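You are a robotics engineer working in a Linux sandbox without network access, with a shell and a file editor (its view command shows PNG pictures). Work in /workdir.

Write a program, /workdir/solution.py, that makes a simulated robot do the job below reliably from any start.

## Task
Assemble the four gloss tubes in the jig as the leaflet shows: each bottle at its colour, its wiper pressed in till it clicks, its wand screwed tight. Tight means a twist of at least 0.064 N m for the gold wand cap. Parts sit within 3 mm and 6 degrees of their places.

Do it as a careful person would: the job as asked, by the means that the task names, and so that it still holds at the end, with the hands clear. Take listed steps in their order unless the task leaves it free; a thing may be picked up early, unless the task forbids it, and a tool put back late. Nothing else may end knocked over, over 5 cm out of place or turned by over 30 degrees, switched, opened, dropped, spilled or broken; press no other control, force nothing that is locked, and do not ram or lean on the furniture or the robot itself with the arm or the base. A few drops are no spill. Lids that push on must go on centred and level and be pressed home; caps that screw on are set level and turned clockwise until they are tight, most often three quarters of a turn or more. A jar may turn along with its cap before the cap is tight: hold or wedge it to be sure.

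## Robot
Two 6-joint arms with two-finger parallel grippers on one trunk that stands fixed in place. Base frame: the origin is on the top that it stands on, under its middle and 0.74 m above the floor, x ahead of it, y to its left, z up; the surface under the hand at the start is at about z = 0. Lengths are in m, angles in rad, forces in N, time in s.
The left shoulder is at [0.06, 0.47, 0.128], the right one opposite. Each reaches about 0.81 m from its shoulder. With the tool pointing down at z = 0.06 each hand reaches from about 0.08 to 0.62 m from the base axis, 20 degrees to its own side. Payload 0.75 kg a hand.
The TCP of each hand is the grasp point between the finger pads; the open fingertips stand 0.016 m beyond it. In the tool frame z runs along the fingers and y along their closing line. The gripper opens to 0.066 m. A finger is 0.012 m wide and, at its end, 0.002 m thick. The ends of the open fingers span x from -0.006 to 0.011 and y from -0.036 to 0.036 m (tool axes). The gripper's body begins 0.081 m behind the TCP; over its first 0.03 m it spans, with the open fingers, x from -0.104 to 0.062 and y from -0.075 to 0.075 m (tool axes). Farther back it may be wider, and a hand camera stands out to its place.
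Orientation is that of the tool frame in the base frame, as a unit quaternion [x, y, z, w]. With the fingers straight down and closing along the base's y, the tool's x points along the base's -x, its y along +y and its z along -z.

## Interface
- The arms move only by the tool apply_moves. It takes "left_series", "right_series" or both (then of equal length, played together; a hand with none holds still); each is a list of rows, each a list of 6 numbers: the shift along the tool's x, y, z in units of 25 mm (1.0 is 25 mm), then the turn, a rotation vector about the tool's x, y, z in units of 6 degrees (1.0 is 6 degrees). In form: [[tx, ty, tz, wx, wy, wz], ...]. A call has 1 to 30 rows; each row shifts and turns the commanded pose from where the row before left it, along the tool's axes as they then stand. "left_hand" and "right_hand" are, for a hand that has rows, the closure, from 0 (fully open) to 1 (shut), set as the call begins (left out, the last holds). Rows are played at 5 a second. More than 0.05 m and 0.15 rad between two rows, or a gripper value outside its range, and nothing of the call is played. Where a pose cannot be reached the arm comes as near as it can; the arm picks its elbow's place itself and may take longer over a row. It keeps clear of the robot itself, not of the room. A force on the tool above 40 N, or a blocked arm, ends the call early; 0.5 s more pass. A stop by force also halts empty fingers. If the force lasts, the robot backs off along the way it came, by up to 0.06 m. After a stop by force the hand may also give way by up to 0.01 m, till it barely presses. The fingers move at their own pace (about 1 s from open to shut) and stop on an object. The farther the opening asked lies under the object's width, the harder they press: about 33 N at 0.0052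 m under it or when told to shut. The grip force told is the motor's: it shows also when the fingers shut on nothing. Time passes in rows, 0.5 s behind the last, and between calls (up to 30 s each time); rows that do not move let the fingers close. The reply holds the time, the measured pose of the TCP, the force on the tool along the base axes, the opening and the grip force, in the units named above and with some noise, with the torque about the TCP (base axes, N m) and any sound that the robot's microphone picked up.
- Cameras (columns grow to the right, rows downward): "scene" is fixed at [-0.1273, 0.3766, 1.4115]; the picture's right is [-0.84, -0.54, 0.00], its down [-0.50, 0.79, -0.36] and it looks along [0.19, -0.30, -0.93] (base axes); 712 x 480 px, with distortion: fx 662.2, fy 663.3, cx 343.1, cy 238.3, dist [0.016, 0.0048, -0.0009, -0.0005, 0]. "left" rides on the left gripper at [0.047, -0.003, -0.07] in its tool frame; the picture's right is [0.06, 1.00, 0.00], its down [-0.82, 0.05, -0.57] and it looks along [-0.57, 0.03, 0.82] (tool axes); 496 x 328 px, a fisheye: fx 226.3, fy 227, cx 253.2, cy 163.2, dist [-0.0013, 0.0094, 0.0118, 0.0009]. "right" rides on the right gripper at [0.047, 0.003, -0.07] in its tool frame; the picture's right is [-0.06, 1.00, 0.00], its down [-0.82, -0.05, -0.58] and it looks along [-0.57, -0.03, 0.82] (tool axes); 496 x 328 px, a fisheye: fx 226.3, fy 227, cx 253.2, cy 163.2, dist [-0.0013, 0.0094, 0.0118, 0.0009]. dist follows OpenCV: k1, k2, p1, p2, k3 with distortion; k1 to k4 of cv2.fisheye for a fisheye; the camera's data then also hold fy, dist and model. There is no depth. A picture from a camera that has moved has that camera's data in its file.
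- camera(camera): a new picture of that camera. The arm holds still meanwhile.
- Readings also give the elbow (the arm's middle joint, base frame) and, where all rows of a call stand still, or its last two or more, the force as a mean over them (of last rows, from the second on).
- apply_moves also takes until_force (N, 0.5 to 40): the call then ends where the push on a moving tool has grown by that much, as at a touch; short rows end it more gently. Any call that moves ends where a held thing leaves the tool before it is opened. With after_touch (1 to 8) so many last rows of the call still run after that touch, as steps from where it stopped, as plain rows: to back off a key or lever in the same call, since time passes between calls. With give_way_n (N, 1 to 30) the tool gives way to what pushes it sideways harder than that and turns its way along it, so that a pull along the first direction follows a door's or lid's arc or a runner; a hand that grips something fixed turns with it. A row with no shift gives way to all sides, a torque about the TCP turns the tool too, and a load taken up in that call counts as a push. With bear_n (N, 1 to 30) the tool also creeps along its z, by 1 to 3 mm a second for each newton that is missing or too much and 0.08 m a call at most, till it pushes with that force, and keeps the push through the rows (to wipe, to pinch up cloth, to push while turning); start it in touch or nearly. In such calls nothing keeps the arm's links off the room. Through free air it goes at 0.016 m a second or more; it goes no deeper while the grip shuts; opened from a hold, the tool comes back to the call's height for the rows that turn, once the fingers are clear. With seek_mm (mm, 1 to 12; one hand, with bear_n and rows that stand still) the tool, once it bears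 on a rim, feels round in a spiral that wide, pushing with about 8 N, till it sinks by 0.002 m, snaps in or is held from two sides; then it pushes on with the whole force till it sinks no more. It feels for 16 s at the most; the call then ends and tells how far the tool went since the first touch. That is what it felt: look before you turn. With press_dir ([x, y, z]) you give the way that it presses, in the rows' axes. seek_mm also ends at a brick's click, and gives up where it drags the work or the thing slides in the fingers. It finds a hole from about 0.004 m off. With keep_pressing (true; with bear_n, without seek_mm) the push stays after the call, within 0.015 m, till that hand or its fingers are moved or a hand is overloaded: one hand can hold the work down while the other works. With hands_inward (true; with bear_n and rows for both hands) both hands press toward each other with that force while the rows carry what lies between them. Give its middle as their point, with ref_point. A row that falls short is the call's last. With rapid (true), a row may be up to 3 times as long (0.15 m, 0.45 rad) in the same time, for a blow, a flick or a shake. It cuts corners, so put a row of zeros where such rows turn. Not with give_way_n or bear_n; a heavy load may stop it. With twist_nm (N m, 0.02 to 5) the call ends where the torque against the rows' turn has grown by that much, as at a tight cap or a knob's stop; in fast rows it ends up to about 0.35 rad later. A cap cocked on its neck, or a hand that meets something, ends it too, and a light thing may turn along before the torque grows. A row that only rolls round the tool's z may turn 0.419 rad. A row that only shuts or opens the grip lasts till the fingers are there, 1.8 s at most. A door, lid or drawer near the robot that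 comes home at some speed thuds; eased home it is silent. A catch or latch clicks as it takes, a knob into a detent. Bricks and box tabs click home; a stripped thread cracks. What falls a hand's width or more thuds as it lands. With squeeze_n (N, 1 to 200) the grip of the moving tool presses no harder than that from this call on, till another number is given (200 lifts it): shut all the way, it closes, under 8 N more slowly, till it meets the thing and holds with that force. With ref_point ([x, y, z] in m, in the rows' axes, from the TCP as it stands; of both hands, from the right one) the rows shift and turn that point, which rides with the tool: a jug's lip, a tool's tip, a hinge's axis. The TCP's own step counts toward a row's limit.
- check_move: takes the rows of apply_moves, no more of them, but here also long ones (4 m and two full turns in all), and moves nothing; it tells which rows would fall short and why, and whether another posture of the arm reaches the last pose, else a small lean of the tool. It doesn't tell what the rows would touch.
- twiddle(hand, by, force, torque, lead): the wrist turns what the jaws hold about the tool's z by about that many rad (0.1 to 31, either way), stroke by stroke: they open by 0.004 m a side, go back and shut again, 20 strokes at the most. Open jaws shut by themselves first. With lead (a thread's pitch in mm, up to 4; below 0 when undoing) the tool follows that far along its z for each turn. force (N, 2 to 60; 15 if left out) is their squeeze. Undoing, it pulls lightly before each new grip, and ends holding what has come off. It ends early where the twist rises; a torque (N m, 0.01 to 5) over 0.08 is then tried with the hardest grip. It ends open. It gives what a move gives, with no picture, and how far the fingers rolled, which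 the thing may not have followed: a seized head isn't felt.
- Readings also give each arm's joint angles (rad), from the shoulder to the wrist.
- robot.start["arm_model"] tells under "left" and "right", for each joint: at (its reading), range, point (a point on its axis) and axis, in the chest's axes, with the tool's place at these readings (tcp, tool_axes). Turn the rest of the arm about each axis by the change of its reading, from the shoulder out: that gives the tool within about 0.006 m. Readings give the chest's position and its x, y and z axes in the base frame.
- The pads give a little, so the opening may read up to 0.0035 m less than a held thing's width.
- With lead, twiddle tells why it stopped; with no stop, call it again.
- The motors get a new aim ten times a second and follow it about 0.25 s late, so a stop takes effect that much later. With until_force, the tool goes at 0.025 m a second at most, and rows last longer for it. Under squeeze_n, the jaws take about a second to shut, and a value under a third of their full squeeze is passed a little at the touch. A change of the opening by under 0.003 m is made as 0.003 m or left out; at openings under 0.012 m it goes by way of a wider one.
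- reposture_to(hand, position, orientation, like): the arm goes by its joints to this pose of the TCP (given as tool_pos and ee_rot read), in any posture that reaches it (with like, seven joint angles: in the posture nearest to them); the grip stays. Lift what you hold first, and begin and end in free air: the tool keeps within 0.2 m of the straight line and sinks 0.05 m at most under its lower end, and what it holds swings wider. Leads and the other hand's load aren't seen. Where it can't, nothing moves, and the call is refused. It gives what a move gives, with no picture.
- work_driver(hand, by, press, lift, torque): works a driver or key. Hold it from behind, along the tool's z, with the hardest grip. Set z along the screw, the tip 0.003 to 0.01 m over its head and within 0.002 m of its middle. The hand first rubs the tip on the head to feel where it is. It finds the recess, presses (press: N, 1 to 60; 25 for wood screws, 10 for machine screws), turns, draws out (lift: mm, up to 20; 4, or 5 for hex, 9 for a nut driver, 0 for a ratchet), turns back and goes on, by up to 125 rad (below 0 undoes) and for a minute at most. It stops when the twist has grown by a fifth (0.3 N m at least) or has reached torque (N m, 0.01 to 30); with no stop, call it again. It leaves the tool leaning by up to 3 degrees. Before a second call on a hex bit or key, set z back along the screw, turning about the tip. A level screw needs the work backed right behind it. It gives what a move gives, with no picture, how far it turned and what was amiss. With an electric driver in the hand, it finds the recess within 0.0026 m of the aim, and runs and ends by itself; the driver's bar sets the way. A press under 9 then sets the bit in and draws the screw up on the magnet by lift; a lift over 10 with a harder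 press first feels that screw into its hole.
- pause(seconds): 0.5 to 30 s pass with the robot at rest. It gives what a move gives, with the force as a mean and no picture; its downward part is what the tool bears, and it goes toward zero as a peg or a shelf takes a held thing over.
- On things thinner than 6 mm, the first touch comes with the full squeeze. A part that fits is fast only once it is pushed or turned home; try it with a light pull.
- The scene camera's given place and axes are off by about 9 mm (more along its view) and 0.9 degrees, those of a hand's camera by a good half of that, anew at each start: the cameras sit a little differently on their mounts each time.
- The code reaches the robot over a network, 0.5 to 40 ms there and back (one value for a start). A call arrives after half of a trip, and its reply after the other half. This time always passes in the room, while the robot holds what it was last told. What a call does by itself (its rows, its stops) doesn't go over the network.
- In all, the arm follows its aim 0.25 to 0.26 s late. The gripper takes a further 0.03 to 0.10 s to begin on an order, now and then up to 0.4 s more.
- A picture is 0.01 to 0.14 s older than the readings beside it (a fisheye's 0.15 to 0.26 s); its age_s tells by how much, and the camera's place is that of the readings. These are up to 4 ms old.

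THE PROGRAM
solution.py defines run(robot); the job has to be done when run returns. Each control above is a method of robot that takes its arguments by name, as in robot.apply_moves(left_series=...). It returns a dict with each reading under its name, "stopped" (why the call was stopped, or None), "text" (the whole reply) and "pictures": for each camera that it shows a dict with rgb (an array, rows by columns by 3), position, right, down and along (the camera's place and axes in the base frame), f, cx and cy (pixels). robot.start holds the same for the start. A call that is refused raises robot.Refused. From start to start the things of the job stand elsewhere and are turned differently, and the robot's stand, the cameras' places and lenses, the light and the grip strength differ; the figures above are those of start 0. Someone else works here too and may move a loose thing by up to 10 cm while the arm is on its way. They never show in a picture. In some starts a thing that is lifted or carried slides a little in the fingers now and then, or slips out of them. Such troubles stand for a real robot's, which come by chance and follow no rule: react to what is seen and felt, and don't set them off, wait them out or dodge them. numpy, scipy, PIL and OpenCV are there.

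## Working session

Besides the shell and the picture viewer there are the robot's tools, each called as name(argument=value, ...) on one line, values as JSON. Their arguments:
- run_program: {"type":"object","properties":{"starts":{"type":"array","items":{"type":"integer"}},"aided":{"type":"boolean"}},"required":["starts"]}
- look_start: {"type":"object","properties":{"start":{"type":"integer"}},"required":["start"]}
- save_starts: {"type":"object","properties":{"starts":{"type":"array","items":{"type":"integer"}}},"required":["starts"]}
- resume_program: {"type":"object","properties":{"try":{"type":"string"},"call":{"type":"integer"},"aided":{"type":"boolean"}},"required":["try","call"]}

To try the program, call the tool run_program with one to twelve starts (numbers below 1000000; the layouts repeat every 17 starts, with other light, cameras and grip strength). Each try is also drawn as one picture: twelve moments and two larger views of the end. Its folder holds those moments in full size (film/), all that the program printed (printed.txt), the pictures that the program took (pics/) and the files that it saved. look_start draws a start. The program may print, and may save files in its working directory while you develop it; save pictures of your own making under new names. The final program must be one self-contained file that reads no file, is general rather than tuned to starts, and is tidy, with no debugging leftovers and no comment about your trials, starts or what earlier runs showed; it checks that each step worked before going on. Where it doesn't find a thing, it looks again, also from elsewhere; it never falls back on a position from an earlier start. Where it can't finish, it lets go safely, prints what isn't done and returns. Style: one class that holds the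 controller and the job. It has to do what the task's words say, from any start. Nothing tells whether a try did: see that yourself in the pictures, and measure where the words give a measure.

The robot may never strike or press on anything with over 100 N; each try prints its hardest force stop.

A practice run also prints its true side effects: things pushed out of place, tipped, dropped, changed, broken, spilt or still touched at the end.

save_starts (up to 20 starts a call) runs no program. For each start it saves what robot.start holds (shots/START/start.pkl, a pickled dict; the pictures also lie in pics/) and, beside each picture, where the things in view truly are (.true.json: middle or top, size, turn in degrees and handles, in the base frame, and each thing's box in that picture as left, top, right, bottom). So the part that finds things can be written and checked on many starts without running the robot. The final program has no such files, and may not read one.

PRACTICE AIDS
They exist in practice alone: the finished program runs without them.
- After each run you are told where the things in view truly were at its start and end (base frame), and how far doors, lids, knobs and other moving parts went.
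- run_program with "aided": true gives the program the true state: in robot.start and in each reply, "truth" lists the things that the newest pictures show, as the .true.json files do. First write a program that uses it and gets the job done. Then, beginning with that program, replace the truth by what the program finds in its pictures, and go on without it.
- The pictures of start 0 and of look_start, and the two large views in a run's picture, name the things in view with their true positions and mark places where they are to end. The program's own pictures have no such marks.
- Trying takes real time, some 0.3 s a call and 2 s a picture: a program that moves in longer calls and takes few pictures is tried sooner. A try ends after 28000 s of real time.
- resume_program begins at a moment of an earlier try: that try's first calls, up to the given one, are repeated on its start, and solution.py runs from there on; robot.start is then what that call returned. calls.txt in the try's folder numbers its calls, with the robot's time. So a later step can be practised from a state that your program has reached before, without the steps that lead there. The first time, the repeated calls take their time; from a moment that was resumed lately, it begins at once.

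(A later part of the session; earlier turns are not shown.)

```bash
cd /workdir; cat src/50_motion.py; cat dev.py
```

```text
class Setback(Exception):
    """A step did not work; the job looks again and tries anew."""


class GlossTubeJob:
    def __init__(self, robot):
        self.robot = robot
        self.reading = robot.start
        self.random = np.random.default_rng(0)
        self.things = {}  # name -> Record(kind, pose)
        self.views = []
        self.sounds = []
        self.arms = {hand: self.new_arm(hand) for hand in SIDE}

    # ------------------------------------------------------------ controller

    def new_arm(self, hand):
        """What is known of an arm: its calibration, its joints' friction, and the pose that it is aimed at."""
        aim, q = self.read_pose(hand), self.joints(hand)
        if aim[2, 2] < -np.cos(2 * DEG):  # an arm that is aimed straight down sags at its shoulder
            q[1] = np.pi - q[2] - q[4]
            aim = forward(hand, q)
        return Record(offset=np.zeros(6), mount=CAMERA_MOUNT[hand], aim=aim, way=np.zeros(6), bias=np.zeros(6),
                      play=np.array([2.5, 9, 5, 2.5, 2.5, 3]) * 1e-3, opening=FULL_OPENING, held=None)

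    def read_pose(self, hand):
        return pose(self.reading[hand + "_tool_pos"], Rotation.from_quat(self.reading[hand + "_ee_rot"]).as_matrix())

    def joints(self, hand):
        return inverse(hand, self.read_pose(hand))

    def tool(self, hand):
        """Where the tool truly is."""
        return forward(hand, self.joints(hand) + self.arms[hand].offset)

    def posture(self, hand, T):
        """What the joints read when the tool truly is at T."""
        return inverse(hand, T) - self.arms[hand].offset

    def play(self, hand, aims, **options):
        """Sends aims as rows. Tells whether all of them were played."""
        arm = self.arms[hand]
        for first in range(0, len(aims), 30):
            chain = np.array([arm.aim, *aims[first:first + 30]])
            steps = inv(chain[:-1]) @ chain[1:]
            rows = np.c_[steps[:, :3, 3] / (25 * MM), rotvec(steps[:, :3, :3]) / (6 * DEG)]
            self.reading = self.robot.apply_moves(**{hand + "_series": rows.tolist()}, **options)
            self.sounds += [line for line in self.reading["text"].splitlines() if line.startswith("heard")]
            arm.aim = chain[-1]
            if self.reading["stopped"] or "out of reach" in self.reading["text"]:
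                arm.aim, arm.way = self.read_pose(hand), np.zeros(6)
                return False
        return True

    def drive(self, hand, commands, **options):
        """Takes the aim through joint commands, in rows as long as they may be."""
        aims, last = [], inverse(hand, self.arms[hand].aim)
        for command in commands:
            for count in itertools.count(1):
                chain = forward(hand, np.linspace(last, command, count + 1))
                steps = inv(chain[:-1]) @ chain[1:]
                if norm(steps[:, :3, 3], axis=1).max() < 0.045 and norm(rotvec(steps[:, :3, :3]), axis=1).max() < 0.147:
                    break
            aims.extend(chain[1:])
            last = command
        return self.play(hand, aims, **options)

    def lag(self, hand, q):
        """How far a command must lead each joint for the joint to reach q, going its present way."""
        arm = self.arms[hand]
        lead = arm.bias + arm.play * arm.way
        lead[1] += shoulder_load(hand, q) * (0.0014 * arm.way[1] - 0.0012) + 0.002
        return lead

    def follow(self, hand, postures, learn=True, **options):
        """Leads the joints through postures against their friction; free moves teach it more of that friction."""
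        arm = self.arms[hand]
        begin = last = self.joints(hand)
        commands = []
        for q in postures:
            moving = np.abs(q - last) > 0.0025
            arm.way = np.where(moving, np.sign(q - last), arm.way)
            last = np.where(moving, q, last)
            commands.append(q + self.lag(hand, q))
        done = self.drive(hand, commands, **options)
        if done and learn:
            miss = np.clip(postures[-1] - self.joints(hand), -0.01, 0.01) * (np.abs(postures[-1] - begin) > 0.005)
            arm.bias += 0.3 * miss
            arm.play = np.maximum(arm.play + 0.1 * miss * arm.way, 0.001)
        return done

    def glide(self, hand, T, step=15 * MM, **options):
        """Moves the tool straight to T."""
        postures = self.posture(hand, between(self.tool(hand), T, step))
        if joint_room(postures).min() < -0.13:
            raise Setback("a straight move is out of reach")
        return self.follow(hand, postures, **options)

    def miss(self, hand, T, point=PAD):
        """Shift of a point of the tool, and turn, that are still to go to T."""
        now = self.tool(hand)
        return np.r_[spot(T, point) - spot(now, point), rotvec(T[:3, :3] @ now[:3, :3].T)]

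    def settle(self, hand, T, point=PAD, slack=(0.7 * MM, 1.2 * MM), tries=4):
        """Brings a point of the tool to its place at T, moving as few joints as will do."""
        arm = self.arms[hand]
        slack = np.array([slack[0], slack[0], slack[1], DEG, DEG, DEG])
        for _ in range(tries):
            error = self.miss(hand, T, point) / slack
            if np.abs(error).max() < 1:
                return
            q, now = self.joints(hand), self.tool(hand)
            near = forward(hand, q + arm.offset + 1e-4 * np.eye(6))
            J = (np.c_[spot(near, point) - spot(now, point), rotvec(near[:, :3, :3] @ now[:3, :3].T)] / slack).T / 1e-4
            subsets = J * grid(*[(0, 1)] * 6)[1:, None, :]
            across = np.swapaxes(subsets, 1, 2)
            steps = (inv(across @ subsets + 400 * np.eye(6)) @ across) @ error
            doubt = np.where(np.sign(steps) == arm.way, 0.001, 0.002)
            step = steps[np.argmin(np.sum((steps @ J.T - error) ** 2, 1) + np.sum((subsets * doubt[:, None]) ** 2, (1, 2)))]
            turning = (step != 0) & (np.sign(step) != arm.way)
            arm.way = np.where(turning, np.sign(step), arm.way)
            self.drive(hand, [np.where(turning, q + self.lag(hand, q), inverse(hand, arm.aim)) + step])

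    def fingers(self, hand, opening, **options):
        """Opens or shuts the fingers on the spot, and tells the opening that they come to."""
        arm = self.arms[hand]
        self.play(hand, [arm.aim], **{hand + "_hand": 1 - opening / FULL_OPENING}, **options)
        arm.opening = self.reading[hand + "_grip_width"]
        return arm.opening

    # ------------------------------------------------------------ planning

    def obstacles(self, ignore=()):
        boxes = list(FIXTURES) + ([] if "leaflet" in self.things else UNSEEN)
        for name, thing in self.things.items():
            if name not in ignore:
                boxes += [(thing.pose @ frame, half) for frame, half in SOLIDS[thing.kind]]
        return boxes

    def clearance(self, hand, q, opening, load=NO_LOAD, ignore=(), floor=0.0):
        """How near the arm and its load come to anything, at each of the postures q."""
        q = q + self.arms[hand].offset
        centres, radii = arm_balls(hand, q, opening, load)
        room = np.minimum((centres[..., 2] - radii).min(-1) - floor, self_clearance(hand, q) + 20 * MM)
        low, high = centres.min((0, 1)) - 0.1, centres.max((0, 1)) + 0.1
        for frame, half in self.obstacles(ignore):
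            if box_distance(frame[:3, 3], pose((low + high) / 2), (high - low) / 2) < norm(half):
                room = np.minimum(room, (box_distance(centres, frame, half) - radii).min(-1))
        other = OTHER[hand]
        for centre, radius in zip(*[a[-22::2] for a in arm_balls(other, self.joints(other), FULL_OPENING)]):
            room = np.minimum(room, (norm(centres[:, -22:] - centre, axis=-1) - radii[-22:]).min(-1) - radius - 0.04)
        return room

    def load(self, hand):
        held = self.arms[hand].held
        return NO_LOAD if held is None else load_balls(held.kind, held.grip)

    def route(self, hand, goal, opening):
        """Postures by which the arm gets to a goal posture, well clear of everything."""
        begin, load = self.joints(hand), self.load(hand)
        ends = np.minimum(self.clearance(hand, np.array([begin, goal]), opening, load) - 2 * MM, 30 * MM)
        lift = np.array([0, -1, 0.3, 0, 0.3, 0])
        routes = [[begin, goal]]
        for amount in (0.1, 0.2, 0.35, 0.5):
            routes += [[begin, (begin + goal) / 2 + amount * lift, goal], [begin, begin + amount * lift, goal],
                       [begin, goal + amount * lift, goal], [begin, begin + amount * lift, goal + amount * lift, goal]]
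        for _ in range(150):
            amounts = self.random.uniform(0.1, 0.6, 2)
            middle = (begin + goal) / 2 + self.random.normal(0, 0.45, 6) + amounts.mean() * lift
            routes.append([begin, begin + amounts[0] * lift / 2, middle, goal + amounts[1] * lift / 2, goal])
        for corners in routes:
            corners = [begin, *(np.clip(q, JOINT_LOW, JOINT_HIGH) for q in corners[1:-1]), goal]
            path = np.vstack([np.linspace(a, b, int(np.abs(b - a).max() / 0.04) + 2) for a, b in zip(corners, corners[1:])])
            gone = np.abs(path[:, None] - [begin, goal]).max(-1)
            needed = np.minimum((ends + 0.06 * np.maximum(gone - 0.03, 0)).min(1), 30 * MM)
            if np.all(self.clearance(hand, path, opening, load) >= needed):
                return corners[1:]
        raise Setback("no free way for the %s arm" % hand)

    def travel(self, hand, goal, opening=None):
        """Goes to a posture through free air, easing in; empty fingers may change their opening on the way."""
        arm, options = self.arms[hand], {}
        if opening is not None:
            options[hand + "_hand"] = 1 - opening / FULL_OPENING
        corners = [self.joints(hand)] + self.route(hand, goal, max(arm.opening, opening or 0))
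        left = np.abs(goal - corners[-2]).max()
        easing = [goal + (corners[-2] - goal) * rest / left for rest in (0.05, 0.012) if left > 1.3 * rest]
        done = self.follow(hand, corners[1:-1] + easing + [goal], **options)
        arm.opening = self.reading[hand + "_grip_width"] if opening is None else opening
        if not done:
            raise Setback("the %s arm was stopped on its way" % hand)

    def park(self, hand):
        goal = inverse(hand, pose([0.27, 0.36 * SIDE[hand], 0.24], turn(Z, -0.5 * SIDE[hand]) @ TOOL_DOWN))
        if np.abs(goal - self.joints(hand)).max() > 0.1:
            self.travel(hand, goal)

    def viewpoint(self, hand, target, distance, slant=0.0, bearing=0.0, heading=None):
        """A free posture from which the camera sees a point from about this distance, slant and bearing."""
        outward = np.arctan2(*(np.asarray(target) - SHOULDER[hand])[1::-1])
        headings = outward + np.arange(-120, 121, 30) * DEG if heading is None else heading + np.arange(-30, 31, 15) * DEG
        yaw, lean_x, lean_y, scale = grid(headings, *[np.arange(-45, 46, 15) * DEG] * 2, (1, 0.8, 1.25)).T
        lean = rot(np.c_[lean_x, lean_y, 0 * yaw]) @ rot(slant * np.array([-np.sin(bearing), np.cos(bearing), 0]))
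        R = lean @ turn(Z, yaw) @ turn(Y, 12 * DEG) @ TOOL_DOWN  # puts the point above the fingers in the picture
        eyes = target + lean[:, :, 2] * distance * scale[:, None]
        q = self.posture(hand, pose(eyes - R @ self.arms[hand].mount[:3, 3], R))
        cost = (4 * np.hypot(lean_x, lean_y) + 3 * np.abs(np.log(scale)) + 0.4 * np.abs(q - self.joints(hand)).max(1)
                + (0.3 if heading is None else 1.5) * np.abs(yaw - np.mean(headings)))
        order = [i for i in np.argsort(cost) if joint_room(q[i]) > 0][:200]
        if order:
            free = self.clearance(hand, q[order], FULL_OPENING, self.load(hand)) > 25 * MM
            if free.any():
                return q[order[np.argmax(free)]]
        return None



# ---- development harness (not part of the final program)
import pickle, time, traceback
class Recorder:
    def __init__(s,robot):
        s._r=robot; s.start=robot.start; s.Refused=robot.Refused; s.log=[('start',{},robot.start,None)]; s.truth=robot.start.get('truth'); s.job=None
    def __getattr__(s,name):
        def call(**kw):
            r=getattr(s._r,name)(**kw)
            if 'truth' in r and r['truth']: s.truth=r['truth']
            s.log.append((name,kw,r,None))
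            if name!='camera':
                extra=[l for l in r['text'].split('\n') if not l.startswith(('t:','left_','right_','chest','stops so')) and 'allow a turn' not in l]
                if r.get('stopped') or extra: s.note('#',len(s.log)-1,r['stopped'],extra)
            return r
        return call
    def note(s,*a):
        with open('dev.txt','a') as f: print(*a,file=f)
def run(robot):
    np.set_printoptions(precision=1,suppress=True,linewidth=200)
    rec=Recorder(robot); job=GlossTubeJob(rec); rec.job=job
    try: main(job,rec)
    finally: pickle.dump(rec.log,open('log.pkl','wb'))
```

```bash
cd /workdir; for f in t5.py t6.py t12.py t13.py s1.py vz.py data.py fake.py truth.py; do echo "=== $f"; cat $f; done
```

```text
=== t5.py
from vz import *
import time,pickle,sys
def finger_pieces(opening):
    P=[]
    for a,b in (([16,-1.5,8.4,0,2],[-12,-11.75,13.95,2.8,13.7]),([-12,-11.75,5,2.8,9],[-40,-22,0,5.6,14])):
        for side in(1,-1):
            ring=lambda s: oblong(s[1:3],sorted(side*(np.array(s[3:5])+opening/2/MM)),s[0])
            P.append(solid(ring(b),ring(a),'dark'))
    return P
def fit_mount(h,views):
    rgb=np.percentile([v.lens['rgb'] for v in views],80,axis=0)
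    v=picture_of({**views[0].lens,'rgb':rgb},1); v.pose=CAMERA_MOUNT[h]; v.clear=np.ones(rgb.shape[:2],'f4')
    P=finger_pieces(.066); best=None
    for d in grid(*[(-6*MM,0,6*MM)]*3):
        f=fit([v],P,pose(d),[5*MM]*3+[.35*DEG]*3,CAMERA_MOUNT[h],reaches=(12,8,5,3,2,2))
        if best is None or f.share>best.share: best=f
    return inv(best.pose)@CAMERA_MOUNT[h],best
if __name__=='__main__':
  for s in map(int,sys.argv[1:]):
    st,V,T=data.load(s); out={}
    for h in SIDE:
        P=[p for hh,p,r,t in V if hh==h]; b=MAT_COLOUR/mat_colour(P[:8]); views=[picture_of(p,b) for p in P]
        t=time.time(); M,f=fit_mount(h,views[:8]); print(s,h,(M[:3,3]-CAMERA_MOUNT[h][:3,3])*1e3,rotvec(M[:3,:3]@CAMERA_MOUNT[h][:3,:3].T)/DEG,f.shown,round(f.share,2),round(time.time()-t,1))
        res=[]
        for v,r in zip(views,[x[2] for x in V if x[0]==h]):
            v.q=rq(h,r); v.pose=forward(h,v.q)@M; v.clear=clear_pixels(v,M,.066)
            t=time.time(); c=sweep([v],SHAPES['jig'],pose(R=turn(Z,np.arange(72)*5*DEG)),[.25,0],(.2,.25),6*MM,1); t=time.time()-t
            if c:
                f=fit([v],SHAPES['jig'],c[0][1],[15*MM]*3+[4*DEG]*3,reaches=(10,7,5,3,2,2)); res.append(f'{c[0][0]:.2f}/{f.shown}/{f.share:.2f}'); v.f=f
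            else: res.append('-'); v.f=None
        print('  ',*res,round(t,1)); out[h]=(M,f,b,[(v.q,v.pose,v.f) for v in views])
    pickle.dump(out,open(f'viz/cal{s}.pkl','wb'))
  util.sheet([draw(v,[(SHAPES['jig'],v.f.pose)] if v.f else [],1) for v in views[4:]],'viz/a.png',cols=3)
=== t6.py
from vz import *
import pickle,sys
def root(H):
    w,V=np.linalg.eigh(H); return (V*np.sqrt(np.maximum(w,0))).T
def bundle(C,use=slice(None),sc=1):
    obs=[(h,q,P,f) for h in SIDE for q,P,f in C[h][3][use] if f and f.share>.7 and f.shown>100]
    J0=max(obs,key=lambda o:o[3].share*o[3].shown)[3].pose
    def un(x): return {h:(x[3+12*i:9+12*i],C[h][0]@pose(x[9+12*i:12+12*i],rot(x[12+12*i:15+12*i]))) for i,h in enumerate(SIDE)},pose([x[0],x[1],0],turn(Z,x[2]))
    def res(x,raw=False):
        A,J=un(x); r=[]
        for h,q,P,f in obs:
            T=P@inv(forward(h,q+A[h][0])@A[h][1])@J; d=np.r_[T[:3,3]-f.pose[:3,3],rotvec(T[:3,:3]@f.pose[:3,:3].T)]
            r.append(d/([MM]*3+[DEG]*3) if raw else root(inv(inv(f.known+np.eye(6))+np.diag(np.array([.3*MM]*3+[.1*DEG]*3)**2)*sc))@d)
        if raw: return np.array(r)
        for i,h in enumerate(SIDE): r+=[x[3+12*i:9+12*i]/np.array([.02,.02,.02,.06,.03,.06]),root(C[h][1].known+np.diag(np.array([5*MM]*3+[.35*DEG]*3)**-2))@x[9+12*i:15+12*i]]
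        return np.concatenate(r)
    so=least_squares(res,np.r_[J0[:2,3],np.arctan2(J0[1,0],J0[0,0]),np.zeros(24)],loss='soft_l1',x_scale=.01)
    return so,un(so.x),res(so.x,True)
if __name__=='__main__':
  for s in range(17,34):
    C=pickle.load(open(f'viz/cal{s}.pkl','rb')); st,V,T=data.load(s); Jt=[t for t in T if 'jig' in t['name']][0]
    so,(A,J),R=bundle(C); x=so.x
    print(s,len(R),'cost %.0f'%so.cost,(J[:2,3]-Jt['centre'][:2])*1e3,round(x[2]/DEG,2),'res',np.median(np.abs(R),0),'dm',x[9:12]*1e3,x[21:24]*1e3,'off',np.round(x[3:9]/DEG,1),np.round(x[15:21]/DEG,1))
    pickle.dump((A,J),open(f'viz/bun{s}.pkl','wb'))
=== t12.py
from vz import *
import sys,time
AREA=([.28,0],(.38,.58))
def best_views(views,kind,T,others,n=5):
    P=place(T,np.vstack([p.edges[::7,0] for p in SHAPES[kind]]))
    w=[np.mean(sample(v.clear,project(v,P))*~hidden(P,v.pose[:3,3],others))/norm(v.pose[:3,3]-T[:3,3])**2 for v in views]
    return [views[i] for i in np.argsort(w)[::-1][:n] if w[i]>0]
def search(views,kind,things,count):
    found=[]; others=[(SHAPES[k],T) for k,T in things.items()]; big=kind in FURNITURE
    areas=[(0,*AREA)]+([] if big else [(z*MM,T[:3,3],np.abs(T[:2,:2])@SHAPES[k][0].half[:2]+.01) for k,T in things.items() for z in LEVELS.get(k,())])
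    for z,c,e in areas:
        for si,st in enumerate(resting(kind)):
            st=raised(st,z)
            if min(spot(st[0],p.middle)[2] for p in SHAPES[kind])<0: continue
            for sc,T in sweep(views,SHAPES[kind],st,c,e,(6 if big else 2 if kind=='wiper' else 2.5)*MM,count if z==0 else 4):
                if not big and min(solid_distance(middle(kind,T),To,p) for P,To in others for p in P)<2*MM: continue
                V=best_views(views,kind,T,others)
                if not V: continue
                sp=[10*MM,10*MM,1*MM,.5*DEG,.5*DEG,5*DEG] if big else [4*MM,4*MM,2*MM,5*DEG,5*DEG,10*DEG]
                f=fit(V,SHAPES[kind],T,sp,pose(middle(kind,T)),reaches=(8,5,3,2) if big else (4,3,2),others=others,sway=1); f.sc=sc; f.z=z; f.si=si; found.append(f)
    return sorted(found,key=lambda f:-f.share)
if __name__=='__main__':
  for s in map(int,sys.argv[1:]):
    views,T=calibrated(s); things={'jig':tpose(T,'jig')}; o=[]
    for k in FURNITURE[1:]:
        t=time.time(); F=search(views,k,things,4); f=F[0]; things[k]=f.pose; Tt=tpose(T,k)
        o+=[k,np.round((f.pose-Tt)[:3,3]*1e3,1),round(rotvec(f.pose[:3,:3]@Tt[:3,:3].T)[2]/DEG,1),' '.join(f'{f.sc:.2f}/{f.share:.2f}' for f in F[:2]),round(time.time()-t)]
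    print(s,*o)
=== t13.py
from t12 import *
KEY={'wand':'wand cap','wiper':'wiper',**{c:c+' gloss' for c in COLOURS}}
def centre(kind,T): return spot(T,[0,0,{'wand':-.0125,'wiper':.00625}.get(kind,.0365)])
for s in map(int,sys.argv[1:]):
    views,T=calibrated(s); things={k:tpose(T,k) for k in FURNITURE}; o=[]
    for k in (*COLOURS,'wiper','wand'):
        t=time.time(); F=search(views,k,things,3 if k in COLOURS else 10); tr=[x for x in T if KEY[k] in x['name']]; keep=[]; F.sort(key=lambda f:-f.share*f.sc**.5)
        for f in F:
            if all(norm(middle(k,f.pose)-middle(k,g.pose))>.013 for g in keep): keep.append(f)
        o.append('\n   '+k if k not in COLOURS else '|')
        for f in keep[:len(tr)+(1 if k in COLOURS else 2)]:
            e=[centre(k,f.pose)-x['centre'] for x in tr]; i=np.argmin(norm(e,axis=1)); tilt=np.degrees(np.arccos(f.pose[2,2]))
            o.append(f'{f.sc:.2f}/{f.share:.2f}'+(f'({norm(e[i][:2])*1e3:.0f},{e[i][2]*1e3:.0f},t{tilt-tr[i]["tilt"]:.0f})' if norm(e[i])<.015 else 'X'))
        if k not in COLOURS: o.append(f'[{len(tr)}] {time.time()-t:.0f}s')
    print(s,*o,flush=True)
=== s1.py
SURVEY=[(0.36,0.44),(0.22,0.47),(0.14,0.37),(0.0,0.36),(0.10,0.24),(0.30,0.29),(0.41,0.21),(0.22,0.12)]
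JIGVIEWS=[(0.24,0,0,0,0),(0.17,0.04,25,0,0),(0.17,0.04,25,180,-20),(0.2,0.03,30,90,90),(0.18,0.03,15,180,170)]
def main(job,rec):
    J=[t for t in rec.truth if 'jig' in t['name']]; J=np.array(J[0]['centre']) if J else np.array([.24,.05,.017]); J[2]=.034
    def pic(h):
        if hasattr(rec,'camera'): rec.camera(camera=h)
        else: rec.seen.append((h,job.tool(h)))
    for h in sorted(SIDE,key=lambda h:-abs(job.tool(h)[1,3])): job.park(h)
    if hasattr(rec,'camera'): rec.camera(camera='scene')
    for h in('right','left'):
        s=SIDE[h]
        for x,y in SURVEY:
            q=job.viewpoint(h,np.array([x,y*s,0]),.29)
            if q is None: print('none',h,x,y); continue
            job.travel(h,q); pic(h)
        for d,dy,sl,be,he in JIGVIEWS:
            q=job.viewpoint(h,J+[0,dy*s,0],d+.03,sl*DEG,be*DEG*s,-he*DEG*s)
            if q is None: print('none',h,d,sl,be,he); continue
            job.travel(h,q); pic(h)
        job.park(h)
=== vz.py
import numpy as np, cv2, importlib, data, util
from core import *
np.set_printoptions(precision=2,suppress=True,linewidth=200)
def draw(view,things,z=2,box=None):
    im=cv2.resize(np.clip(view.lens['rgb']*(0.6+0.4*view.clear[...,None]),0,255).astype('u1'),None,fx=z,fy=z,interpolation=cv2.INTER_CUBIC)
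    for pieces,T in things:
        for u in outline(view,pieces,T)[1]: cv2.circle(im,tuple(np.round(((u+.5)*z-.5)*8).astype(int).tolist()),6,(255,255,0),-1,cv2.LINE_AA,3)
    return im
def rq(h,r): return inverse(h,pose(r[h+'_tool_pos'],Rotation.from_quat(r[h+'_ee_rot']).as_matrix()))
def pq(h,p): return inverse(h,pose(p['position'],Rotation.from_matrix(np.array([p['right'],p['down'],p['along']]).T).as_matrix())@inv(CAMERA_MOUNT[h]))
import pickle
def calibrated(s,truthjig=True):
    from t6 import root
    C=pickle.load(open(f'viz/cal{s}.pkl','rb')); st,V,T=data.load(s); Jt=[t for t in T if 'jig' in t['name']][0]; J=pose([*Jt['centre'][:2],0]); views=[]
    A,_=pickle.load(open(f'viz/bun{s}.pkl','rb'))
    for h in SIDE:
        M,ff,b,L=C[h]; O=[(q,P,f,root(inv(inv(f.known+np.eye(6))+np.diag(np.array([.3*MM]*3+[.06*DEG]*3)**2)))) for q,P,f in L if f and f.share>.7 and f.shown>100]
        def res(x):
            r=[]
            for q,P,f,W in O:
                T=P@inv(forward(h,q+x[:6])@M@pose(x[6:9],rot(x[9:12])))@J; r.append(W@np.r_[T[:3,3]-f.pose[:3,3],rotvec(T[:3,:3]@f.pose[:3,:3].T)])
            return np.concatenate(r+[x[:6]/np.array([.02,.02,.02,.06,.03,.06]),root(ff.known+np.diag(np.array([5*MM]*3+[.35*DEG]*3)**-2))@x[6:12]])
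        if truthjig: x=least_squares(res,np.zeros(12),x_scale=.01,loss='soft_l1').x; off,M=x[:6],M@pose(x[6:9],rot(x[9:12]))
        else: off,M=A[h]
        for (hh,p,r,t) in [v for v in V if v[0]==h]:
            v=picture_of(p,b); v.pose=forward(h,rq(h,r)+off)@M; v.clear=clear_pixels(v,M,.066); v.hand=h; views.append(v)
    return views,T
def tpose(T,key):
    t=[t for t in T if key in t['name']][0]; return pose([*t['centre'][:2],0],turn(Z,(t['yaw']+90)*DEG))
CAL3={'left':([-.0042,-.0059,.0071,.027,-.0139,-.0619],[4.2,1.2,-3.5]),'right':([.0203,.0043,-.0076,-.0492,0,-.0723],[5.6,-2.2,-5.7])}
def old_views(run):
    P=util.pics(run,('left','right')); out=[]
    bal={h:MAT_COLOUR/mat_colour([p for p in P if p['name']==h]) for h in {p['name'] for p in P}}
    for p in P:
        h=p['name']; v=picture_of(p,bal[h]); M=pose(np.array(CAL3[h][1])*MM)@CAMERA_MOUNT[h]; v.tool=forward(h,rq(h,p['read'])+CAL3[h][0]); v.pose=v.tool@M; v.clear=clear_pixels(v,M,p['read'][h+'_grip_width']); v.truth=p['truth']; out.append(v)
    return out
def crop(v,k,T,r=45,z=4,pieces=None):
    u=np.round(project(v,middle(k,T))).astype(int).clip(0,[495,327]); im=np.pad(draw(v,[(pieces or SHAPES[k],T)],z),((r*z,)*2,(r*z,)*2,(0,0))); return im[u[1]*z:(u[1]+2*r)*z,u[0]*z:(u[0]+2*r)*z]
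=== data.py
import pickle,glob,numpy as np
def rundir(s): return sorted(glob.glob(f'/workdir/runs/*_start{s}'))[0]
def load(s):
    log=pickle.load(open(rundir(s)+'/log.pkl','rb')); last=log[0][2]; out=[]; T={}
    for n,kw,r,_ in log:
        for t in r.get('truth') or []:
            k=(t['name'],)+tuple(np.round(np.array(t['centre'][:2])/.004)); 
            if not any(k[0]==j[0] and abs(k[1]-j[1])<2 and abs(k[2]-j[2])<2 for j in T): T[k]=t
        if n=='camera':
            h=kw['camera']
            if h!='scene': out.append((h,r['pictures'][h],last,r.get('truth')))
        elif 'left_tool_pos' in r: last=r
    return log[0][2],out,list(T.values())
=== fake.py
import pickle, numpy as np, core
from core import *
class Fake:
    "kinematic stand-in: the tool goes where it is told"
    class Refused(Exception): pass
    def __init__(s,n):
        s.start=pickle.load(open(f'/workdir/shots/{n}/start.pkl','rb')); s.r=dict(s.start); s.t=0; s.rows=0; s.calls=0
        s.T={h:pose(s.r[h+'_tool_pos'],Rotation.from_quat(s.r[h+'_ee_rot']).as_matrix()) for h in SIDE}; s.trace=[]
    def apply_moves(s,**kw):
        for h in SIDE:
            if h+'_series' in kw:
                for r in np.array(kw[h+'_series']):
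                    s.T[h]=s.T[h]@pose(r[:3]*.025,rot(r[3:]*6*DEG)); s.t+=.2; s.trace.append((h,inverse(h,s.T[h])))
                s.r[h+'_tool_pos']=s.T[h][:3,3].copy(); s.r[h+'_ee_rot']=Rotation.from_matrix(s.T[h][:3,:3]).as_quat()
            if h+'_hand' in kw: s.r[h+'_grip_width']=.066*(1-kw[h+'_hand'])
        s.t+=.5; s.calls+=1; s.r.update(t=s.t,text='',stopped=None); return dict(s.r)
=== truth.py
import json,glob
def truth(s):
    seen={}
    for c in ['scene','left','right']:
        for t in json.load(open(f'/workdir/shots/{s}/pics/000_{c}.true.json'))['things']:
            seen[(t['name'],tuple(t['centre']))]=t
    return list(seen.values())
if __name__=='__main__':
    for s in range(17):
        print('---',s)
        T=truth(s)
        for key in ['jig','rack','tray','leaflet','bottle','wiper','wand cap']:
            l=[t for t in T if key in t['name']]
            if l: print('  ',key,' '.join(f"{t['name'][:2] if key=='bottle' else ''}({t['centre'][0]*1000:.0f},{t['centre'][1]*1000:.0f},{t['centre'][2]*1000:.0f} y{t.get('yaw',0):.0f} t{t.get('tilt',0)})" for t in l))
        print('  ',set(t['name'] for t in T if not any(k in t['name'] for k in ['jig','rack','tray','leaflet','bottle','wiper','wand cap'])))
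```

```bash
cd /workdir; python3 truth.py | head -150; cat p2.py | head -120
```

```text
--- 0
   jig (318,23,17 y-90 t0)
   rack (338,-248,34 y-90 t0)
   leaflet (584,20,133 y-87 t0)
   bottle pi(382,236,43 y-86 t0) re(236,378,37 y-124 t0) or(121,184,37 y-49 t0) pu(378,300,43 y-86 t0)
   wiper (232,-130,6 y-175 t0) (213,-211,6 y19 t0) (130,-359,6 y173 t0) (254,-297,6 y-138 t80)
   wand cap (453,38,11 y-47 t90) (254,-407,11 y-107 t90) (438,-170,11 y-150 t90) (448,-388,11 y-139 t90)
   {'black air hose'}
--- 1
   jig (268,73,17 y-90 t0)
   rack (288,-198,34 y-90 t0)
   leaflet (518,72,133 y-90 t0)
   bottle pi(319,282,43 y-95 t0) re(160,344,37 y138 t0) or(131,113,37 y90 t0) pu(324,346,43 y-95 t0)
   wiper (187,-89,6 y-141 t0) (158,-194,6 y-57 t0) (199,-238,6 y-110 t0) (212,-334,6 y-154 t0)
   wand cap (374,-282,11 y-143 t90) (350,-35,11 y-14 t90) (407,-265,11 y67 t90) (377,-154,10 y129 t88)
   {'black air hose'}
--- 2
   jig (268,73,17 y-90 t0)
   rack (288,-198,34 y-90 t0)
   leaflet (557,52,133 y-95 t0)
   bottle pi(393,169,37 y-35 t0) re(257,358,43 y-95 t0) or(251,295,43 y-95 t0) pu(321,353,43 y-95 t0)
   wiper (83,-139,6 y-16 t0) (146,-232,6 y-161 t0) (115,-279,6 y179 t0) (187,-205,6 y-102 t0)
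   wand cap (307,-344,11 y157 t90) (370,-164,10 y-78 t88) (223,-359,10 y-174 t88) (124,-81,10 y71 t88)
   {'black air hose'}
--- 3
   jig (268,73,17 y-90 t0)
   rack (288,-198,34 y-90 t0)
   leaflet (534,49,133 y-102 t0)
   bottle pi(383,367,37 y-17 t0) re(248,468,37 y-122 t0) or(256,291,43 y-85 t0) pu(314,360,43 y-85 t0)
   wiper (164,-44,6 y-7 t0) (146,-172,6 y100 t0) (152,-281,6 y-119 t0) (253,-276,14 y-90 t0)
   wand cap (404,89,12 y136 t91) (363,-292,12 y128 t91) (366,-360,11 y35 t90) (349,-131,56 y-136 t1)
   {'black air hose'}
--- 4
   jig (268,73,17 y-90 t0)
   rack (288,-198,34 y-90 t0)
   leaflet (539,32,133 y-92 t0)
   bottle pi(354,208,37 y33 t0) re(181,391,37 y62 t0) or(123,296,37 y-2 t0) pu(326,357,43 y-88 t0)
   wiper (160,-66,6 y81 t0) (237,-200,14 y-176 t0) (151,-314,6 y133 t0) (154,-234,6 y-95 t0)
   wand cap (283,-95,11 y157 t90) (307,-365,10 y144 t89) (371,-161,11 y-13 t90) (380,-336,11 y-95 t90)
   {'black air hose'}
--- 5
   jig (218,23,17 y-90 t0)
   rack (214,-248,34 y-91 t0)
   leaflet (482,17,133 y-85 t0)
   bottle pi(331,189,37 y-1 t0) re(192,301,43 y-83 t0) or(199,238,43 y-83 t0) pu(255,309,43 y-83 t0)
   wiper (133,-107,6 y71 t0) (105,-231,6 y-34 t0) (108,-276,6 y-105 t0) (165,-301,14 y-167 t0)
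   wand cap (372,-242,11 y112 t90) (294,96,11 y-30 t90) (100,-198,11 y46 t90) (368,-93,11 y30 t90)
   {'black air hose'}
--- 6
   jig (268,73,17 y-90 t0)
   rack (288,-198,34 y-90 t0)
   leaflet (524,62,133 y-99 t0)
   bottle pi(349,194,37 y-95 t0) re(256,344,43 y-90 t0) or(122,272,37 y74 t0) pu(320,344,43 y-90 t0) bo(288,312,8 y-90 t0)
   wiper (199,-134,6 y152 t0) (253,-172,14 y-90 t0) (234,-253,14 y-32 t0) (250,-289,14 y85 t0)
   wand cap (357,-347,10 y-25 t88) (268,-69,10 y171 t88) (355,110,11 y-30 t90) (284,-123,19 y37 t90)
   set()
--- 7
   jig (318,23,17 y-90 t0)
   rack (338,-248,34 y-90 t0)
   leaflet (573,47,133 y-89 t0)
   bottle pi(395,222,43 y-73 t0) re(156,335,37 y28 t0) or(186,165,37 y-43 t0) pu(377,283,43 y-73 t0) bo(355,243,8 y-73 t0)
   wiper (140,-130,6 y-100 t0) (281,-204,14 y-171 t0) (165,-381,6 y-64 t0) (215,-284,6 y53 t0)
   wand cap (421,-313,11 y146 t90) (330,-386,11 y-66 t90) (415,-349,11 y138 t90) (378,-40,11 y144 t90)
   set()
--- 8
   jig (268,73,17 y-90 t0)
   rack (288,-198,34 y-90 t0)
   leaflet (538,87,133 y-85 t0)
   bottle pi(372,205,37 y-28 t0) re(243,342,43 y-79 t0) or(255,279,43 y-79 t0) pu(306,354,43 y-79 t0) bo(281,316,8 y-79 t0)
   wiper (153,-50,6 y-153 t0) (124,-318,6 y58 t0) (154,-242,6 y-12 t0) (216,-276,6 y87 t80)
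   wand cap (405,-131,11 y-120 t90) (319,-313,11 y89 t90) (379,115,10 y17 t88) (418,-53,10 y-82 t88)
   set()
--- 9
   jig (168,73,17 y-90 t0)
   bottle pi(220,280,43 y-90 t0) re(-38,302,37 y1 t0) or(53,178,37 y-14 t0) pu(220,344,43 y-90 t0)
   wiper (182,-149,14 y81 t0) (87,-291,6 y141 t0) (119,-333,6 y-160 t0) (19,-282,6 y-144 t0)
   wand cap (163,-257,19 y144 t90) (284,-312,11 y-129 t90) (294,-100,11 y-28 t90) (317,-194,11 y74 t90)
   {'black hose plug', 'blue air hose'}
--- 10
   jig (318,23,17 y-90 t0)
   rack (338,-248,34 y-90 t0)
   leaflet (588,63,133 y-90 t0)
   bottle pi(445,148,37 y-85 t0) re(306,294,43 y-90 t0) or(306,230,43 y-90 t0) pu(370,294,43 y-90 t0) bo(338,262,8 y-90 t0)
   wiper (235,-181,6 y16 t0) (191,-357,6 y-24 t0) (210,-225,6 y-49 t0) (205,-320,6 y56 t0)
   wand cap (341,-142,11 y-33 t90) (445,-219,10 y177 t88) (463,-304,11 y79 t90) (427,-111,10 y100 t88)
   set()
--- 11
   jig (168,73,17 y-90 t0)
   rack (188,-198,34 y-90 t0)
   leaflet (431,89,133 y-85 t0)
   bottle pi(223,282,43 y-87 t0) re(-56,320,37 y-115 t0) or(69,208,37 y131 t0) pu(219,346,43 y-87 t0)
   wiper (70,-51,6 y44 t0) (153,-172,14 y-90 t0) (68,-185,6 y71 t0) (64,-294,6 y-155 t0)
   wand cap (111,175,10 y47 t88) (340,-247,11 y28 t90) (87,-110,10 y-12 t88) (214,-352,10 y-4 t88)
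   {'black air hose'}
--- 12
   jig (268,23,17 y-90 t0)
   rack (288,-248,34 y-90 t0)
   leaflet (527,3,133 y-105 t0)
   bottle pi(347,118,37 y178 t0) re(256,294,43 y-90 t0) or(145,72,37 y76 t0) pu(320,294,43 y-90 t0) bo(288,262,8 y-90 t0)
   wiper (278,-201,14 y88 t0) (236,-258,14 y34 t0) (180,-279,6 y-133 t0) (264,-338,14 y77 t0)
   wand cap (274,-116,11 y99 t90) (356,-314,11 y-6 t90) (352,-379,10 y18 t88) (182,-161,10 y-128 t88)
   set()
--- 13
   jig (218,23,17 y-90 t0)
   rack (238,-248,34 y-90 t0)
   leaflet (483,42,133 y-91 t0)
   bottle pi(308,246,43 y-54 t0) re(10,299,37 y-157 t0) or(70,191,37 y-175 t0) pu(271,298,43 y-54 t0) bo(264,253,8 y-54 t0)
   wiper (41,-155,6 y-134 t0) (123,-278,6 y-175 t0) (80,-325,6 y-18 t0) (143,-330,6 y175 t0)
   wand cap (308,-265,10 y99 t88) (281,-26,10 y-118 t88) (288,-409,11 y-88 t90) (193,-119,11 y101 t90)
   set()
--- 14
   jig (218,73,17 y-90 t0)
   rack (238,-198,34 y-90 t0)
   leaflet (496,55,133 y-85 t0)
   bottle pi(331,205,37 y47 t0) re(195,358,43 y-92 t0) or(193,294,43 y-92 t0) pu(259,356,43 y-92 t0) bo(226,325,8 y-92 t0)
   wiper (190,-184,14 y-54 t0) (130,-330,6 y-61 t0)
   wand cap (322,-155,10 y-117 t88) (381,-209,11 y-108 t90) (306,3,10 y-100 t88) (249,-134,18 y-90 t88)
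   {'black air hose'}
--- 15
   jig (218,23,17 y-90 t0)
   rack (238,-248,34 y-90 t0)
   leaflet (494,37,133 y-87 t0)
   bottle pi(319,192,37 y-113 t0) re(183,297,43 y-83 t0) or(191,234,43 y-83 t0) pu(247,305,43 y-83 t0) bo(219,269,8 y-83 t0)
   wiper (146,-174,6 y-155 t0) (208,-205,14 y-134 t0) (111,-216,6 y-161 t0) (85,-349,6 y-102 t0)
   wand cap (304,50,10 y83 t88) (248,-164,18 y72 t88) (232,-352,11 y-129 t90) (311,-336,11 y150 t90)
   set()
--- 16
   jig (268,73,17 y-90 t0)
   rack (288,-198,34 y-90 t0)
   leaflet (528,48,133 y-89 t0)
   bottle pi(364,163,37 y87 t0) re(159,359,37 y19 t0) or(119,154,37 y-103 t0) pu(322,348,43 y-93 t0)
   wiper (260,-145,14 y-109 t0) (123,-289,6 y-116 t0) (182,-215,6 y-85 t0) (167,-274,6 y77 t0)
   wand cap (228,-115,15 y169 t95) (270,-70,10 y173 t88) (360,74,10 y-113 t88) (297,-320,19 y-167 t90)
   {'black air hose'}
Z=np.array([0,0,1.])
def az(a): return np.array([np.cos(np.radians(a)),np.sin(np.radians(a)),0])
def hold(c,d,u,al):
    al=np.radians(al); z=np.cos(al)*d+np.sin(al)*u; xx=-np.sin(al)*d+np.cos(al)*u
    return pose(c,np.c_[xx,np.cross(z,xx),z])@pose([-.0035,0,-.010],np.eye(3))
def back(T,d): return T@pose([0,0,-d],np.eye(3))
def job(x):
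    h='right'; d=az(125); w=np.array([.366,-.36,.011]); c=w-d*.028; al=62
    G=hold(c,d,-Z,al); P=np.array([.276,-.014,.085]); E=hold(P+Z*.012,-Z,az(25),al)
    print(ik(h,G),ik(h,E))
    x.goj(h,tool([.3,-.2,.2],70),up(G,.14),grip=.35); x.go(h,back(G,.03),step=.02); print(x.refine(h,back(G,.03))); x.pic(h); x.tell('wand',w)
    x.go(h,G); print(x.refine(h,G)); print(x.grip(h,0,squeeze_n=200)); x.pic(h); x.go(h,up(G,.15),step=.02); x.pic(h); x.tell('wand',w)
    x.goj(h,pose([.3,-.2,.24],G[:3,:3]),up(E,.11)); x.go(h,up(E,.068)); pt=(inv(E)@np.r_[P-Z*.06,1])[:3]; print(x.refine(h,up(E,.068),pt=pt)); x.pic(h); x.pic('scene'); x.pic(h); t=x.tell('wand',P)
    for dz in(.055,.045,.035,.025,.015,.008,.004,0,-.004):
        x.go(h,up(E,dz),step=.005,learn=False); print(dz,x.err(h,up(E,dz))*1e3,x.F(h)); x.pic(h); x.tell('wand',P)
        if dz==.035: print('call',len(x.log))
    print(x.grip(h,.05)); x.pic(h); x.tell('wand',P); x.go(h,back(E,.04)); x.pic(h); x.tell('wand',P)
    G=tool(P+Z*.026,70)@pose([-.0035,0,0],np.eye(3))
    x.go(h,up(back(E,.04),.06),step=.03); x.goj(h,up(G,.06)); x.go(h,up(G,.04)); x.pic(h); x.go(h,G); print(x.refine(h,G)); x.pic(h); print('call',len(x.log))
    for k in range(3):
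        r=x.call('twiddle',hand=h,by=7,force=15,torque=.075,lead=2.5); print(r['text'][-400:]); print(x.err(h,G)*1e3); x.pic(h); x.tell('wand',P); x.tell('bottle',P)
    x.go(h,up(G,.06)); x.pic(h); x.tell('wand',P)
```

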